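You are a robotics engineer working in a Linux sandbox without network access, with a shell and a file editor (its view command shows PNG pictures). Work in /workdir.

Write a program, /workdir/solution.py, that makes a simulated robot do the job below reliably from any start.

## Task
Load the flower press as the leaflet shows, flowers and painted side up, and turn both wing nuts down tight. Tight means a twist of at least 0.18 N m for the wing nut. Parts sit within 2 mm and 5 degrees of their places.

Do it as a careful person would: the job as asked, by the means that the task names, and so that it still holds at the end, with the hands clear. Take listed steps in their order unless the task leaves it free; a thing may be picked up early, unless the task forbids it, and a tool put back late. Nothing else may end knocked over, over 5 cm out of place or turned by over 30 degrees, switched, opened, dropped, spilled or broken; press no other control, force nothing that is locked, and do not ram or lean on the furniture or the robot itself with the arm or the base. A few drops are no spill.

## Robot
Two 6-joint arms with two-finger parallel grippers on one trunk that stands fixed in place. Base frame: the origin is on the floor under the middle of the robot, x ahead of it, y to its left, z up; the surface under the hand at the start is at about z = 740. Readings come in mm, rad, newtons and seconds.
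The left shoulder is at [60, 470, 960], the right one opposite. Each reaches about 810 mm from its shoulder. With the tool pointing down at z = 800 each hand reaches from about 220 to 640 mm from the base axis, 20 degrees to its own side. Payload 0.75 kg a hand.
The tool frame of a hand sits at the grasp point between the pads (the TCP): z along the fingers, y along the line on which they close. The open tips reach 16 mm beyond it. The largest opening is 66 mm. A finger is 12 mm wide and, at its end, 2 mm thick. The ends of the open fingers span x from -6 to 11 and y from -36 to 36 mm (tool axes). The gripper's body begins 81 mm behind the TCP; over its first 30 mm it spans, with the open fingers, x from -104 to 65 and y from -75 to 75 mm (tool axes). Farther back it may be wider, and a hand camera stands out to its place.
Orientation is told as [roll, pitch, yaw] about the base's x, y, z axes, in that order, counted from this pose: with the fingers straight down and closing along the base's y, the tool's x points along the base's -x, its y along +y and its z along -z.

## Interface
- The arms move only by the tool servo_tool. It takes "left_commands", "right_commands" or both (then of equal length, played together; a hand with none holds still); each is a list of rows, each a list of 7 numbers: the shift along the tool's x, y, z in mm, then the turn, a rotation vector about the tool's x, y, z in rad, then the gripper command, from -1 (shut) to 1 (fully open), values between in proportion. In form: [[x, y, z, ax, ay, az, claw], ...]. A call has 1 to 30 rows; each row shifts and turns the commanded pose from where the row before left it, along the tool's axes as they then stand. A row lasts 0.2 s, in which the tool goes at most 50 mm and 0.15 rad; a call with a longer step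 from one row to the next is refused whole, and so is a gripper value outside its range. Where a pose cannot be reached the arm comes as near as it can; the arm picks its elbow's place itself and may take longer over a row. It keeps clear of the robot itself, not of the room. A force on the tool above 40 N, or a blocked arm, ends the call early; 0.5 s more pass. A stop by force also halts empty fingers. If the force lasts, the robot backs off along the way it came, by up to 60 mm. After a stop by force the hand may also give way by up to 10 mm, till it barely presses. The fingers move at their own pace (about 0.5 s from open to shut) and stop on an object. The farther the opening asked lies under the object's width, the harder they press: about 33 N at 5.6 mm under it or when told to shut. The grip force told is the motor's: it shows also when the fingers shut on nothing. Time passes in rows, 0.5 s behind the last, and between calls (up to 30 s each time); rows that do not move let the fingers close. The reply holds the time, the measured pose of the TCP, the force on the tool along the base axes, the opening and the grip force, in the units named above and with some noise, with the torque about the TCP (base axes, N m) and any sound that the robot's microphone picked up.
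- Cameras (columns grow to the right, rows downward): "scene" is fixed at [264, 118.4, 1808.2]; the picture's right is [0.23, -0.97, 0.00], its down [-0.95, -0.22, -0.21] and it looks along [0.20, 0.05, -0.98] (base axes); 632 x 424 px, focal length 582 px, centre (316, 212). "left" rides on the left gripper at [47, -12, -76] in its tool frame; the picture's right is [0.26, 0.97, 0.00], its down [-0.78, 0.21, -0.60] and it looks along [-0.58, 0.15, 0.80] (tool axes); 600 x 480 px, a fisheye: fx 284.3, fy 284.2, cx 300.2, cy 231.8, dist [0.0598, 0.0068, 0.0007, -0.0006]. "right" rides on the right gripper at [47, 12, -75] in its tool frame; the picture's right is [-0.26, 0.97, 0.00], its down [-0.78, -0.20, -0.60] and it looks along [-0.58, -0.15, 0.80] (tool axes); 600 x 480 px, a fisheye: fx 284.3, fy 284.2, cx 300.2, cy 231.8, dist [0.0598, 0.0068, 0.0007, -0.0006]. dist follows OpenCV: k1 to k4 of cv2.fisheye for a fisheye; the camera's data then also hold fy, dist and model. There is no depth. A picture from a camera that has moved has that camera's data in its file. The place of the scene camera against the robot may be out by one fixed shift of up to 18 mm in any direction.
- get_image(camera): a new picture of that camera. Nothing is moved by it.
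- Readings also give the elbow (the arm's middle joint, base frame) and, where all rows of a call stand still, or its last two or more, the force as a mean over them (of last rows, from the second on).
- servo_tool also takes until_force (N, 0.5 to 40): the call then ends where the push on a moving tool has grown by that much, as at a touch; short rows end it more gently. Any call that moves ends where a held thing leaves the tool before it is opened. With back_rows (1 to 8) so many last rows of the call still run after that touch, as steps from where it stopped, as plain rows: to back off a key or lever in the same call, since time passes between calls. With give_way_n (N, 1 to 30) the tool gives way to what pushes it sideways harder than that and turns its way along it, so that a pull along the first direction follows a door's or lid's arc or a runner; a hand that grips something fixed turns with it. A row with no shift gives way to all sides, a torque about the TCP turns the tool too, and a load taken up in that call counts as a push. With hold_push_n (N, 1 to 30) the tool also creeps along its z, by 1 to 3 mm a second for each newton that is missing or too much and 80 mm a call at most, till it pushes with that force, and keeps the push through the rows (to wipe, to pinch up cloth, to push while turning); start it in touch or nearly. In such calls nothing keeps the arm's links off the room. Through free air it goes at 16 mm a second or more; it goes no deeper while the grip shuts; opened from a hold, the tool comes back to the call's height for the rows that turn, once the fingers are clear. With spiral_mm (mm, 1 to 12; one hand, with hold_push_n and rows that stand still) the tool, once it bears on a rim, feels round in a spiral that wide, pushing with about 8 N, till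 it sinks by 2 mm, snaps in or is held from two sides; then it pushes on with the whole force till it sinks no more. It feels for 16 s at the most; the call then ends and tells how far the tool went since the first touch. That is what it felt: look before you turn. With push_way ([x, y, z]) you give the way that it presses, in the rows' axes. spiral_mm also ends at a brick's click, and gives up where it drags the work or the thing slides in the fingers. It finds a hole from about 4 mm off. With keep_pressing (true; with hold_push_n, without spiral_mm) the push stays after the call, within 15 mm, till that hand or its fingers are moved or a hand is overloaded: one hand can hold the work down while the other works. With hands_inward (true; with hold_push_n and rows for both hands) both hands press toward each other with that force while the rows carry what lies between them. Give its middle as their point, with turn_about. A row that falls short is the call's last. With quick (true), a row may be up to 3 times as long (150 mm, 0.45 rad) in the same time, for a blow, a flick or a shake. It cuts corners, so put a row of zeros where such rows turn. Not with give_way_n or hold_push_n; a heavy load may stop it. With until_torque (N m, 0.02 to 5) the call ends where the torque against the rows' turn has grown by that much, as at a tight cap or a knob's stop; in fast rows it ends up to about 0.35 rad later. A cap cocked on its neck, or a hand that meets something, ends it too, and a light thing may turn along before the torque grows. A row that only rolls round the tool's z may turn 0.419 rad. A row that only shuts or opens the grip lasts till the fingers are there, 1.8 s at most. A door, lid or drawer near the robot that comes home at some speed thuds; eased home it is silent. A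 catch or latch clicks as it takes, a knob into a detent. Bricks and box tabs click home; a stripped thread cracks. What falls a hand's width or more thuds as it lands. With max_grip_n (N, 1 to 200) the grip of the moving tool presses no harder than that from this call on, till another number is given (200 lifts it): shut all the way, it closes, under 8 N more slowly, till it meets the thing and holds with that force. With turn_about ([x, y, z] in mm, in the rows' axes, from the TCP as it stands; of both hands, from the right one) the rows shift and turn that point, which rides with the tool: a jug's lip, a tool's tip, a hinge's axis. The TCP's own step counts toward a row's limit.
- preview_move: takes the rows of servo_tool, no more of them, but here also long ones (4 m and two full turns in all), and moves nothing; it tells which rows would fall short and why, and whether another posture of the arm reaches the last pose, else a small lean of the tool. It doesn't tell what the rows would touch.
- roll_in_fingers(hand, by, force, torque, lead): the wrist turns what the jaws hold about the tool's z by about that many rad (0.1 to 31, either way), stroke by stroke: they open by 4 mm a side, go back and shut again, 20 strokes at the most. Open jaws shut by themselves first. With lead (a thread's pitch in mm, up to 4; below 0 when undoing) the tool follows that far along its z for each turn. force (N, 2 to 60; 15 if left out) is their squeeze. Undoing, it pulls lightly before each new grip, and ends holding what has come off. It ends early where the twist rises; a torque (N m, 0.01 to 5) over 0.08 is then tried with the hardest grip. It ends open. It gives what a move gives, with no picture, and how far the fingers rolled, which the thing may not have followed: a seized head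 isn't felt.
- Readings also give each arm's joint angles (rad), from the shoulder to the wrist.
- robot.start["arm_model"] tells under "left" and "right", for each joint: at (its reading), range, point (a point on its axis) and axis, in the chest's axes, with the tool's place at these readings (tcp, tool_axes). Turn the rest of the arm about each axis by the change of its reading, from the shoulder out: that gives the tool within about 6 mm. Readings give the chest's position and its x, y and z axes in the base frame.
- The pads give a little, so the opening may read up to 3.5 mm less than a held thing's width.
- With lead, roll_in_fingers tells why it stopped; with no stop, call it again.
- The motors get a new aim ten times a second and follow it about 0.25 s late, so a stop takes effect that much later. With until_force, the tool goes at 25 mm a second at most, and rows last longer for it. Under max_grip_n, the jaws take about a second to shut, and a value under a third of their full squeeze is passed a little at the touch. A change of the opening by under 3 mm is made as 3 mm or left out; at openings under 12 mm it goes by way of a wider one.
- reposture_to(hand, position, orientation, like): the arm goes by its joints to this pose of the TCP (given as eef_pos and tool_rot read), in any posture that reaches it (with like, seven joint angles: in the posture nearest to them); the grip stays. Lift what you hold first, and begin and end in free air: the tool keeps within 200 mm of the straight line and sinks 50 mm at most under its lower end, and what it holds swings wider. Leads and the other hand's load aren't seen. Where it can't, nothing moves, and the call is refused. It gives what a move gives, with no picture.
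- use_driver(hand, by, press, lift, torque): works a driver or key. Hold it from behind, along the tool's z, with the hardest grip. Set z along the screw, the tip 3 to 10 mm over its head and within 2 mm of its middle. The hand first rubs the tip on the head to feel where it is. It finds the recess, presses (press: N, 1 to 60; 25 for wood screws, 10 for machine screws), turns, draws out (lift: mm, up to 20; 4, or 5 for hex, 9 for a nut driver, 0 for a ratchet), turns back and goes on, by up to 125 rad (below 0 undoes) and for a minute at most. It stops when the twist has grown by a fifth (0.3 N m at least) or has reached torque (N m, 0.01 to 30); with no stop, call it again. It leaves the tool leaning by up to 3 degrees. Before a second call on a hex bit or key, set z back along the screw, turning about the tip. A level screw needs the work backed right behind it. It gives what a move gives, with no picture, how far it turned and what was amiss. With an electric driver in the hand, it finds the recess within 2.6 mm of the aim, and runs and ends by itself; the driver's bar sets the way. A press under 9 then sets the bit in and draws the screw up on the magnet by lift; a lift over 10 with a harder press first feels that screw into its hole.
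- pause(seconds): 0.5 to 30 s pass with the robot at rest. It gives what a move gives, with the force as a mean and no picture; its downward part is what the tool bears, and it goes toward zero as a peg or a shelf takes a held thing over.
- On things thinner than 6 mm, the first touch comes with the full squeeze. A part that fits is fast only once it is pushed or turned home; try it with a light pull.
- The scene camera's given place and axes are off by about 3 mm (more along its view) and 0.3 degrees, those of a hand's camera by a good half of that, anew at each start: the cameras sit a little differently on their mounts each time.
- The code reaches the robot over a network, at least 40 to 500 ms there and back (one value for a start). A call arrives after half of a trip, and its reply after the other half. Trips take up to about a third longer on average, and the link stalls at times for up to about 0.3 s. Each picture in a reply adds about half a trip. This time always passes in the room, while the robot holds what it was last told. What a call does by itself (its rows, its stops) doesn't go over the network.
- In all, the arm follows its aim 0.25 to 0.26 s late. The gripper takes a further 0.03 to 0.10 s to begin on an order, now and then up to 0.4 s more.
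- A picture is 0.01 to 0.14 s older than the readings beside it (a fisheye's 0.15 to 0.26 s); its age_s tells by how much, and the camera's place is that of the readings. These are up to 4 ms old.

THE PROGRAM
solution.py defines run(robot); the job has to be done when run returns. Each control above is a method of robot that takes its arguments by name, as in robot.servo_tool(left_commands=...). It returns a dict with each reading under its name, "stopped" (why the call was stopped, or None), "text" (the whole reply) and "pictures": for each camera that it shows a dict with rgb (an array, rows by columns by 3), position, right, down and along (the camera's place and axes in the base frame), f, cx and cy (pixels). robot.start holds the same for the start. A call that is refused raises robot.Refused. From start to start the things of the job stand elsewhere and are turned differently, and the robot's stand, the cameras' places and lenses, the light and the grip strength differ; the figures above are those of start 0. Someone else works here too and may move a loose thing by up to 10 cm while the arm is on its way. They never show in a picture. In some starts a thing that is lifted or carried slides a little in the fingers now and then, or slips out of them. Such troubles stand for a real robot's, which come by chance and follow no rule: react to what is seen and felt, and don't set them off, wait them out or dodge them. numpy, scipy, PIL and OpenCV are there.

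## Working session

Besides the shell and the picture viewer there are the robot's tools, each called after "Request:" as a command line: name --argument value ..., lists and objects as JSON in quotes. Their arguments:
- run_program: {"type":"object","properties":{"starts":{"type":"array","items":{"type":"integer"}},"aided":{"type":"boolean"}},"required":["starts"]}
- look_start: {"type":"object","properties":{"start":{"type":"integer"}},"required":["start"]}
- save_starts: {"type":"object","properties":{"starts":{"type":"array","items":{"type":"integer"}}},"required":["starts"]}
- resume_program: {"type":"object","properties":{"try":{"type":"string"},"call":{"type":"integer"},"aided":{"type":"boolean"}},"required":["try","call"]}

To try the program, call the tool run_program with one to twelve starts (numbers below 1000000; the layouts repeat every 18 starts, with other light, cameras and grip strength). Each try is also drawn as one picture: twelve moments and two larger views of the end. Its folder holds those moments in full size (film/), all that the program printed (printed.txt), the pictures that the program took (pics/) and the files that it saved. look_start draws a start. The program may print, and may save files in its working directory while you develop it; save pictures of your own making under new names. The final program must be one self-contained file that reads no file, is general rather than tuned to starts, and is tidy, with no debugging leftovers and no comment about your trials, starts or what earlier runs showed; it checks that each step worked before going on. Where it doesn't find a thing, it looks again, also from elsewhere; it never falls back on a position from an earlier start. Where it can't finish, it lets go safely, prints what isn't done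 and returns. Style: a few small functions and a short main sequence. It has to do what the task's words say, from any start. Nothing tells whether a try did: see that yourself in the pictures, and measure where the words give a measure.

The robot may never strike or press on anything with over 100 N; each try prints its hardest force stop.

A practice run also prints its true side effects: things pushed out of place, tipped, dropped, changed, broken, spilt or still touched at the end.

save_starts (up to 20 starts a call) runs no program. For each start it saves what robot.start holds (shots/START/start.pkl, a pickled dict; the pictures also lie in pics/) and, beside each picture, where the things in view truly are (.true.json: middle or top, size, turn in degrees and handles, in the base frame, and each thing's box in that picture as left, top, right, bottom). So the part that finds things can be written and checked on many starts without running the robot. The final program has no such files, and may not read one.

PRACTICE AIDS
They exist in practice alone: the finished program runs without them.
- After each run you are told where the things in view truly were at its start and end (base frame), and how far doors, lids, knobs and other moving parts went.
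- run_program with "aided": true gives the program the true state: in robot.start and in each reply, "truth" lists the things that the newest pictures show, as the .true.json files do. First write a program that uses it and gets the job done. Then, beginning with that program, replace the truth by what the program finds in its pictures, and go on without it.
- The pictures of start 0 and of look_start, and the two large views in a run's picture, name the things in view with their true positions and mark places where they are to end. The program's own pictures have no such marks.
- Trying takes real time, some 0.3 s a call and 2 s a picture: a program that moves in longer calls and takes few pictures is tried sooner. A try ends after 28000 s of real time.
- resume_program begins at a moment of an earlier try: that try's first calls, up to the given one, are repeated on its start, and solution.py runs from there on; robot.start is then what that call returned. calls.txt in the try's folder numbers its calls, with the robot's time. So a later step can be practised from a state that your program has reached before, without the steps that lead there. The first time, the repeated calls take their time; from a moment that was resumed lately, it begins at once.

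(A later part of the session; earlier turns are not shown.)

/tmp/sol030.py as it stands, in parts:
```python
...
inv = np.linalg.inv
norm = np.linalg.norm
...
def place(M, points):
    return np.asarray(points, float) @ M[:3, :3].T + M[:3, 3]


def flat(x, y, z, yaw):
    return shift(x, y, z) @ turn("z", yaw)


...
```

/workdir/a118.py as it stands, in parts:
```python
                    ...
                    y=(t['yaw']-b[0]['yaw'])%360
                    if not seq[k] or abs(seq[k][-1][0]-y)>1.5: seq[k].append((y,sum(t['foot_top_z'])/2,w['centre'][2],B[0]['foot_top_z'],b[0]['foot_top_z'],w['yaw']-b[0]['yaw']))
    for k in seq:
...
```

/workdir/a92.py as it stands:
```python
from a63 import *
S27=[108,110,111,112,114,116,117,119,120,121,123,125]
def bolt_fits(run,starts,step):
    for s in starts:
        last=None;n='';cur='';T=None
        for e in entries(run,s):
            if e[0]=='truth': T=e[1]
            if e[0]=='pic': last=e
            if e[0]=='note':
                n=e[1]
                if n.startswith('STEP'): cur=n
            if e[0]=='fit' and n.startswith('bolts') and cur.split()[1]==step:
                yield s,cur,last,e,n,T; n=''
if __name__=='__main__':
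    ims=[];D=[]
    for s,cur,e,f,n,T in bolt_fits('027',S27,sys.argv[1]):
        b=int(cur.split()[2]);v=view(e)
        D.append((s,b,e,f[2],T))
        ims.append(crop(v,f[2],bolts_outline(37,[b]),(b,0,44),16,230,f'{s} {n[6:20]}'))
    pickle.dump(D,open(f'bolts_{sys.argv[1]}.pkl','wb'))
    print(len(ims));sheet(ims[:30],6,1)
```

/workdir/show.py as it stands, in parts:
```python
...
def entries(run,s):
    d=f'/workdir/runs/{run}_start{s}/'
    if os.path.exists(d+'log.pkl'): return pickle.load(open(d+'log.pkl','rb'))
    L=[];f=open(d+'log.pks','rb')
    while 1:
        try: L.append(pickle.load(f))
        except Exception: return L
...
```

```bash
cd /workdir && cat > a119.py <<'E'
from a92 import *
for s in map(int,sys.argv[2:]):
    L=[e for e in entries(sys.argv[1],s) if e[0] in('note','truth')]
    cur=None;k=0
    for e in L:
        if e[0]=='note' and e[1].startswith('STEP'):
            w=e[1].split(); cur=int(w[2]) if w[1]=='tighten' else None;k=0
            if cur: print(s,e[1])
        if e[0]=='truth' and cur and e[1]:
            k+=1
            if k not in (1,3,6,10,13,14,15,16): continue
            b=[t for t in e[1] if 'base' in t['name']][0]
            P=flat(*b['centre'],np.radians(b['yaw']%180))
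            on=sorted([t for t in e[1] if t is not b and norm(np.subtract(t['centre'],b['centre'])[:2])<80 and t['centre'][2]>755],key=lambda t:(t['centre'][2]//3,t['centre'][1]))
            print('  ',k,b['foot_top_z'][0],' '.join(f"{t['name'][:2]}{t['foot_top_z'][0]-750:.0f}-{t['foot_top_z'][1]-750:.0f}t{t['tilt']}({place(inv(P),t['centre'])[0]:.0f},{place(inv(P),t['centre'])[1]:.0f})" for t in on[-7:]))
E
python a119.py 030 126 131 140 143 139 2>&1 | cut -c1-200 | head -100
```

```text
126 STEP tighten -70 t 1342.5 call 595
   1 740.0 fe21-24t0(1,0) ca24-28t0(1,1) pa28-40t0(-0,1) wa40-42t0(-69,0) wa40-42t0(71,-0) wi48-65t0(-69,0) wi48-65t0(70,-0)
   3 740.0 fe21-24t0(1,1) ca24-28t0(1,1) pa28-40t0(-0,0) wa40-42t0(-70,-0) wa40-42t0(70,1) wi48-65t0(-70,-0) wi48-65t0(70,0)
   6 740.0 fe21-25t0(1,0) ca24-29t0(1,0) pa28-41t0(-1,-0) wa40-43t0(70,0) wa41-43t0(-70,-0) wi48-65t0(-70,-0) wi48-65t0(70,0)
   10 740.0 fe21-24t0(1,0) ca24-28t0(0,-1) pa28-40t0(-1,-1) wa40-42t0(-70,-0) wa40-42t0(70,-1) wi46-63t0(-70,-0) wi48-65t0(70,-1)
   13 740.0 fe22-25t0(0,0) ca25-29t0(0,-1) pa29-41t0(-1,-1) wa41-43t0(-70,-0) wa41-43t0(70,-1) wi44-62t0(-70,-0) wi48-65t0(70,-1)
   14 740.0 fe22-25t0(0,0) ca25-29t0(0,-1) pa29-41t0(-1,-1) wa41-43t0(-71,-0) wa41-43t0(69,-1) wi44-61t0(-70,-0) wi48-65t0(70,-1)
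   15 740.0 fe22-25t0(0,0) ca25-29t0(0,-1) pa29-41t0(-1,-1) wa41-43t0(-71,-0) wa41-43t0(69,-1) wi43-61t0(-70,-0) wi48-65t0(70,-1)
   16 740.0 fe22-25t0(0,0) ca25-29t0(0,-1) pa29-41t0(-1,-1) wa41-43t0(-71,-0) wa41-43t0(69,0) wi43-60t0(-70,-0) wi48-65t0(70,-1)
126 STEP tighten 70 t 1868.7 call 842
   1 740.0 fe22-25t0(1,0) ca25-29t0(0,0) pa29-41t0(-1,-0) wa41-43t0(-70,-1) wa41-43t0(69,-0) wi43-60t0(-70,0) wi48-65t0(70,-0)
   3 740.0 fe22-25t0(1,0) ca25-29t0(0,0) pa29-41t0(-1,-0) wa41-43t0(-70,-1) wa41-43t0(69,-0) wi43-60t0(-70,0) wi48-65t0(70,-0)
   6 740.0 fe22-25t0(1,0) ca25-29t0(0,0) pa29-41t0(-1,-0) wa41-43t0(-70,-1) wa41-43t0(69,-0) wi43-60t0(-70,0) wi48-65t0(70,-0)
   10 740.0 fe22-25t0(1,0) ca25-29t0(0,0) pa29-41t0(-1,-0) wa41-43t0(-70,-1) wa41-43t0(69,-0) wi43-60t0(-70,0) wi48-65t0(70,-0)
   13 740.0 fe22-25t0(1,0) ca25-29t0(0,0) pa29-41t0(-1,-0) wa41-43t0(-70,-1) wa41-43t0(69,-0) wi43-60t0(-70,0) wi48-65t0(70,-0)
   14 740.0 fe22-25t0(1,0) ca25-29t0(0,0) pa29-41t0(-1,-0) wa41-43t0(-70,-1) wa41-43t0(69,-0) wi43-60t0(-70,0) wi48-65t0(70,-0)
   15 740.0 fe22-25t0(1,0) ca25-29t0(0,0) pa29-41t0(-1,-0) wa41-43t0(-70,-1) wa41-43t0(69,-0) wi43-60t0(-70,0) wi48-65t0(70,-0)
   16 740.0 fe22-25t0(1,0) ca25-29t0(0,0) pa29-41t0(-1,-0) wa41-43t0(-70,-1) wa41-43t0(69,-0) wi43-60t0(-70,0) wi48-65t0(70,-0)
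126 STEP tighten 70 t 1979.7 call 886
   1 740.0 fe22-25t0(1,0) ca25-29t0(0,0) pa29-41t0(-1,-0) wa41-43t0(-70,-1) wa41-43t0(69,-0) wi43-60t0(-70,0) wi48-65t0(70,-0)
   3 740.0 fe22-25t0(1,0) ca25-29t0(0,0) pa29-41t0(-1,-1) wa41-43t0(-70,-1) wa41-43t0(70,-1) wi43-60t0(-70,-0) wi48-65t0(70,-1)
   6 740.0 fe21-25t0(1,0) ca24-29t0(0,0) pa28-41t0(-1,0) wa40-42t0(-70,0) wa41-43t0(70,-1) wi42-60t0(-70,0) wi48-66t0(70,0)
   10 740.0 fe21-25t0(1,1) ca24-29t0(0,0) pa28-41t0(-1,-0) wa40-42t0(-70,-0) wa41-43t0(70,0) wi42-60t0(-70,-0) wi46-64t0(70,0)
   13 740.0 fe21-25t0(1,0) ca24-29t0(0,0) pa28-41t0(-1,-0) wa40-42t0(-70,-1) wa41-43t0(70,-1) wi42-60t0(-70,-0) wi44-62t0(70,-1)
   14 740.0 fe21-25t0(1,0) ca24-29t0(0,0) pa28-41t0(-1,-0) wa40-42t0(-70,-1) wa41-43t0(70,-1) wi42-60t0(-70,-0) wi44-62t0(70,-1)
   15 740.0 fe21-25t0(1,0) ca24-29t0(0,0) pa28-41t0(-1,-0) wa40-42t0(-71,-1) wa41-43t0(70,-1) wi42-60t0(-70,-0) wi43-61t0(70,-1)
   16 740.0 fe21-25t0(1,0) ca24-29t0(1,0) pa28-41t0(0,-0) wa40-42t0(-70,-1) wa41-43t0(71,-1) wi42-60t0(-70,-0) wi43-60t0(70,-1)
131 STEP tighten -70 t 1184.8 call 609
   1 740.0 fe21-24t0(0,0) ca24-28t0(1,0) pa28-40t0(0,0) wa40-42t0(-70,-0) wa40-42t0(70,0) wi48-65t0(-69,-0) wi48-65t0(70,-1)
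   3 740.0 fe21-24t0(-1,-0) ca24-28t0(1,0) pa28-40t0(-0,1) wa40-42t0(-70,-0) wa40-42t0(70,0) wi48-65t0(-70,-0) wi48-65t0(70,-1)
   6 740.0 fe21-24t0(-1,-0) ca24-28t0(0,-1) pa28-40t0(-1,-0) wa40-42t0(-70,-1) wa40-42t0(69,1) wi46-64t0(-70,-1) wi48-65t0(70,-0)
   10 740.0 fe22-25t0(-1,-0) ca25-29t0(0,0) pa29-41t0(-1,-0) wa41-43t0(-71,-1) wa41-43t0(69,1) wi44-62t0(-70,0) wi48-65t0(70,1)
   13 740.0 fe22-25t0(-1,1) ca25-29t0(0,0) pa29-41t0(-1,-0) wa41-43t0(-71,-1) wa41-43t0(69,1) wi43-60t0(-70,0) wi48-65t0(70,1)
   14 740.0 fe21-25t0(-1,-0) ca24-29t0(0,0) pa28-41t0(-1,-0) wa40-42t0(-71,-1) wa41-43t0(69,1) wi42-60t0(-70,0) wi48-66t0(69,-0)
   15 740.0 fe21-25t0(-1,-0) ca24-29t0(0,0) pa28-41t0(-1,-0) wa40-42t0(-70,0) wa41-43t0(69,-0) wi42-60t0(-70,1) wi48-66t0(70,-0)
131 STEP tighten 70 t 1548.9 call 775
   1 740.0 fe22-25t0(-1,1) ca25-29t0(0,0) pa29-41t0(-1,-0) wa41-43t0(-70,-0) wa41-43t0(70,1) wi43-60t0(-70,-0) wi48-65t0(70,1)
   3 740.0 fe22-25t0(0,0) ca25-29t0(1,-1) pa28-41t0(0,0) wa40-42t0(-70,-1) wa41-43t0(70,0) wi42-60t0(-69,-1) wi48-65t0(70,0)
   6 740.0 fe22-25t0(-1,-0) ca25-29t0(0,-1) pa28-41t0(-1,-0) wa40-42t0(-70,-1) wa41-43t0(69,0) wi42-60t0(-70,-0) wi46-64t0(70,0)
   10 740.0 fe22-25t0(-1,-0) ca25-29t0(0,-1) pa28-41t0(-1,-0) wa40-42t0(-70,-0) wa41-43t0(69,0) wi42-60t0(-70,-0) wi44-62t0(70,-1)
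   13 740.0 fe22-25t0(-1,-0) ca25-29t0(0,-1) pa28-41t0(-1,-0) wa40-42t0(-70,-0) wa41-43t0(69,0) wi42-60t0(-70,-0) wi43-60t0(70,0)
   14 740.0 fe22-25t0(-1,-0) ca25-29t0(0,-1) pa28-41t0(-1,-0) wa40-42t0(-70,-0) wa40-42t0(70,-2) wi42-60t0(-70,-0) wi42-60t0(69,-1)
   15 740.0 fe22-25t0(-2,-0) ca25-29t0(-0,0) pa28-41t0(-1,-0) wa40-42t0(70,-1) wa41-43t0(-70,-1) wi43-60t0(-71,0) wi42-60t0(69,0)
140 STEP tighten -70 t 2867.3 call 1339
   1 740.0 fe21-24t0(1,1) ca24-28t0(-0,1) pa28-40t0(0,0) wa40-42t0(-70,0) wa40-42t180(69,1) wi48-65t0(-70,0) wi48-65t0(70,1)
   3 740.0 fe21-24t0(1,1) ca24-28t0(1,-0) pa28-40t0(-0,-1) wa40-42t0(-70,0) wa40-42t180(70,-0) wi48-65t0(-70,0) wi48-65t0(70,-1)
   6 740.0 fe22-25t0(0,1) ca24-29t0(-0,-0) pa28-41t0(-1,-1) wa41-43t0(-70,0) wa40-43t180(69,-0) wi48-65t0(-70,0) wi48-65t0(70,-0)
   10 740.0 fe21-25t0(0,1) ca24-29t0(-0,-0) pa28-41t0(-1,-1) wa40-43t180(69,-0) wa41-43t0(-71,0) wi46-64t0(-70,0) wi48-65t0(70,-0)
   13 740.0 fe22-25t0(1,1) ca25-29t0(0,0) pa29-41t0(-1,-1) wa41-43t0(-70,0) wa41-43t180(70,-0) wi45-62t0(-70,0) wi48-65t0(70,-0)
   14 740.0 fe22-25t0(1,1) ca25-29t0(0,0) pa29-41t0(-1,-1) wa41-43t0(-70,0) wa41-43t180(70,-0) wi44-62t0(-70,0) wi48-65t0(70,-0)
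   15 740.0 fe22-25t0(1,-0) ca25-29t0(0,0) pa29-41t0(-1,-1) wa41-43t0(-70,0) wa41-43t180(70,-0) wi44-61t0(-70,0) wi48-65t0(70,-0)
   16 740.0 fe22-25t0(1,1) ca25-29t0(0,0) pa29-41t0(-1,-1) wa41-43t0(-70,-1) wa41-43t180(70,1) wi43-61t0(-70,-1) wi48-65t0(70,1)
140 STEP tighten 70 t 3297.8 call 1516
   1 740.0 fe22-25t0(0,0) ca25-29t0(0,0) pa29-41t0(-1,-1) wa41-43t0(-69,-1) wa41-43t180(70,0) wi42-60t0(-70,-1) wi48-65t0(70,0)
   3 740.0 fe21-25t0(1,0) ca24-29t0(1,0) pa28-41t0(0,-1) wa40-42t0(-69,-1) wa41-43t180(70,0) wi42-60t0(-70,-1) wi48-66t0(70,0)
   6 740.0 fe21-25t0(-0,1) ca24-29t0(-0,1) pa28-41t0(-1,-1) wa40-42t0(-70,-1) wa41-43t180(69,0) wi42-59t0(-70,-0) wi46-64t0(70,0)
   10 740.0 fe21-25t0(-0,1) ca24-29t0(-0,1) pa28-41t0(-1,-0) wa40-42t0(-70,-0) wa41-43t180(69,0) wi42-59t0(-70,1) wi44-62t0(70,0)
   13 740.0 fe21-25t0(-0,1) ca24-29t0(-0,1) pa28-41t0(-1,-0) wa40-42t0(-70,-1) wa41-43t180(69,1) wi42-59t0(-70,-0) wi43-60t0(70,0)
   14 740.0 fe21-25t0(-0,1) ca24-28t0(-0,1) pa28-40t0(-1,-0) wa40-42t0(-70,-0) wa40-42t180(69,-1) wi42-59t0(-70,1) wi42-60t0(70,-1)
   15 740.0 fe21-24t0(1,1) ca24-28t0(1,1) pa28-40t0(-0,0) wa40-42t0(-69,-0) wa40-42t180(70,1) wi42-60t0(-70,-0) wi42-59t0(70,0)
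   16 740.0 fe21-25t1(-0,1) ca24-28t0(-0,1) pa28-40t0(-1,-0) wa40-42t0(-70,-0) wa40-42t180(70,0) wi42-60t0(-70,1) wi42-60t0(70,0)
143 STEP tighten -70 t 1376.6 call 606
   1 740.0 fe21-24t0(-1,0) ca24-28t0(-1,0) pa28-40t0(-1,0) wa40-42t0(-70,-2) wa40-42t0(70,1) wi48-65t0(-70,-1) wi48-65t0(70,1)
   3 740.0 fe21-25t0(-1,0) ca24-29t0(-1,-1) pa28-41t0(-1,0) wa40-42t0(70,1) wa41-43t0(-70,-2) wi48-65t0(-70,-1) wi48-65t0(70,1)
   6 740.0 fe21-25t0(-1,0) ca24-29t0(-1,-1) pa28-41t0(-1,-1) wa40-42t0(70,-0) wa41-43t0(-70,-1) wi47-64t0(-70,-1) wi48-65t0(70,-0)
   10 740.0 fe22-25t0(0,0) ca25-29t0(-0,-1) pa29-41t0(0,0) wa41-43t0(-70,-2) wa41-43t0(70,1) wi45-62t0(-69,-1) wi48-65t0(70,1)
   13 740.0 fe22-25t0(0,0) ca25-29t0(-1,-1) pa29-41t0(-1,0) wa41-43t0(-70,-1) wa41-43t0(70,1) wi43-61t0(-70,-1) wi48-65t0(70,1)
   14 740.0 fe22-25t0(0,0) ca25-29t0(-1,-1) pa29-41t0(-1,0) wa41-43t0(-70,-1) wa41-43t0(70,1) wi43-60t0(-70,-1) wi48-65t0(70,1)
   15 740.0 fe21-25t0(-1,1) ca24-29t0(-1,0) pa28-41t0(-1,0) wa40-42t0(-70,-1) wa41-43t0(70,1) wi42-60t0(-70,0) wi48-65t0(70,1)
   16 740.0 fe21-25t0(0,0) ca24-29t0(-0,-1) pa28-41t0(-1,0) wa40-42t0(-70,-1) wa41-43t0(70,1) wi42-59t0(-70,-1) wi48-65t0(70,-0)
143 STEP tighten -70 t 2311.3 call 983
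   1 740.0 fe22-25t0(-1,0) ca25-29t0(-1,0) pa29-41t0(-1,0) wa41-43t0(-69,-1) wa41-43t0(70,-0) wi42-60t0(-69,-1) wi48-65t0(70,-0)
   3 740.0 fe22-25t0(-1,0) ca25-29t0(-1,-1) pa29-41t0(-1,0) wa40-43t0(-70,0) wa41-43t0(70,-1) wi42-60t0(-70,0) wi48-65t0(70,-1)
   6 740.0 fe22-25t0(-1,1) ca25-29t0(-1,-0) pa29-41t0(-1,-0) wa41-43t0(-70,-0) wa41-43t0(70,1) wi42-60t0(-70,-0) wi48-65t0(70,1)
   10 774.0 fe56-60t0(-1,1) ca59-64t0(-1,0) pa63-76t0(-1,0) wa76-78t0(-70,0) wa75-77t0(71,1) wi78-96t1(-70,0) wi82-100t1(70,1)
   13 740.0 fe22-25t0(-1,1) ca25-29t0(-1,0) pa29-41t0(-1,0) wa40-43t0(-70,-1) wa41-43t0(69,0) wi42-60t0(-70,-1) wi48-65t0(70,0)
   14 740.0 fe22-25t0(-1,1) ca25-29t0(-1,0) pa29-41t0(-1,0) wa40-43t0(-70,-1) wa41-43t0(69,0) wi42-60t0(-70,-1) wi48-65t0(70,0)
   15 740.0 fe22-25t0(-1,1) ca25-29t0(-1,0) pa29-41t0(-1,0) wa40-43t0(-70,-1) wa41-43t0(69,0) wi42-60t0(-70,-1) wi48-65t0(70,0)
   16 740.0 fe22-25t0(-1,1) ca25-29t0(-1,0) pa29-41t0(-1,0) wa40-43t0(-70,-1) wa41-43t0(69,0) wi42-60t0(-70,-1) wi48-65t0(70,0)
143 STEP tighten -70 t 2559.8 call 1084
   1 740.0 fe22-25t0(-1,1) ca25-29t0(-1,0) pa29-41t0(-1,0) wa40-43t0(-70,-1) wa41-43t0(69,0) wi42-60t0(-70,-1) wi48-65t0(70,0)
   3 740.0 fe21-25t0(0,0) ca24-29t0(-0,-1) pa28-41t0(-1,0) wa40-42t0(-70,0) wa41-43t0(70,-0) wi42-59t0(-70,0) wi48-65t0(70,-1)
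   6 740.0 fe22-25t0(-1,1) ca25-29t0(-1,0) pa29-41t0(-1,0) wa41-43t0(-70,1) wa41-43t0(69,1) wi42-60t0(-70,-0) wi48-65t0(69,0)
   10 740.0 fe22-25t0(-1,1) ca25-29t0(-1,0) pa29-41t0(-1,0) wa41-43t0(-70,1) wa41-43t0(69,1) wi42-60t0(-70,-0) wi48-65t0(69,0)
   13 740.0 fe22-25t0(-1,1) ca25-29t0(-1,0) pa29-41t0(-1,0) wa41-43t0(-70,1) wa41-43t0(69,1) wi42-60t0(-70,-0) wi48-65t0(69,0)
   14 740.0 fe22-25t0(-1,1) ca25-29t0(-1,0) pa29-41t0(-1,0) wa41-43t0(-70,1) wa41-43t0(69,1) wi42-60t0(-70,-0) wi48-65t0(69,0)
   15 740.0 ca18-22t0(0,1) fe22-25t0(-1,1) ca25-29t0(-1,0) pa29-41t0(-1,0) wa41-43t0(69,1) wi42-60t0(-70,-0) wi48-65t0(69,0)
   16 740.0 ca18-22t0(0,1) fe22-25t0(-1,1) ca25-29t0(-1,0) pa29-41t0(-1,0) wa41-43t0(69,1) wi42-60t0(-70,-0) wi48-65t0(69,0)
143 STEP tighten -70 t 2780.6 call 1177
   1 740.0 fe22-25t0(-1,1) ca25-29t0(-1,0) pa29-41t0(-1,0) wa41-43t0(-70,1) wa41-43t0(69,1) wi42-60t0(-70,-0) wi48-65t0(69,0)
   3 740.0 fe22-25t0(-1,0) ca25-29t0(-1,-1) pa28-41t0(-1,0) wa40-42t0(-70,-0) wa41-43t0(70,0) wi42-60t0(-70,-1) wi48-65t0(70,0)
   6 740.0 fe22-25t0(-1,1) ca25-29t0(-1,0) pa29-41t0(-1,0) wa41-43t0(-70,0) wa41-43t0(69,-0) wi42-60t0(-70,0) wi48-65t0(69,-0)
   10 740.0 fe22-25t0(-1,1) ca25-29t0(-1,0) pa29-41t0(-1,0) wa41-43t0(-70,0) wa41-43t0(69,-0) wi42-60t0(-70,0) wi48-65t0(69,-0)
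   13 740.0 fe22-25t0(-1,1) ca25-29t0(-1,0) pa29-41t0(-1,0) wa41-43t0(-70,0) wa41-43t0(69,-0) wi42-60t0(-70,0) wi48-65t0(69,-0)
   14 740.0 fe22-25t0(-1,1) ca25-29t0(-1,0) pa29-41t0(-1,0) wa41-43t0(-70,0) wa41-43t0(69,-0) wi42-60t0(-70,0) wi48-65t0(69,-0)
   15 740.0 ca18-22t0(0,1) fe22-25t0(-1,1) ca25-29t0(-1,0) pa29-41t0(-1,0) wa41-43t0(69,-0) wi42-60t0(-70,0) wi48-65t0(69,-0)
   16 740.0 ca18-22t0(0,1) fe22-25t0(-1,1) ca25-29t0(-1,0) pa29-41t0(-1,0) wa41-43t0(69,-0) wi42-60t0(-70,0) wi48-65t0(69,-0)
143 STEP tighten -70 t 2986.5 call 1263
   1 740.0 fe22-25t0(-1,1) ca25-29t0(-1,0) pa29-41t0(-1,0) wa41-43t0(-70,0) wa41-43t0(69,-0) wi42-60t0(-70,0) wi48-65t0(69,-0)
   3 740.0 fe22-25t0(-1,1) ca25-29t0(-1,0) pa29-41t0(-1,0) wa40-43t0(-70,0) wa41-43t0(70,0) wi42-60t0(-70,0) wi48-65t0(70,0)
```

```bash
cd /workdir; wc -l src/*.py; cat build.sh
```

```text
   27 src/a0_const.py
   73 src/a_geom.py
  206 src/c_see.py
  202 src/d_find.py
  185 src/e_arm.py
  234 src/f_survey.py
  166 src/g_plan.py
  221 src/h_skills.py
  149 src/i_steps.py
   45 src/j_main.py
 1508 total
#!/bin/sh
cd /workdir; cat src/a_geom.py src/a0_const.py src/c_see.py src/d_find.py src/e_arm.py src/f_survey.py src/g_plan.py src/h_skills.py src/i_steps.py src/j_main.py exp/dbg.py "$@" > solution.py
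```

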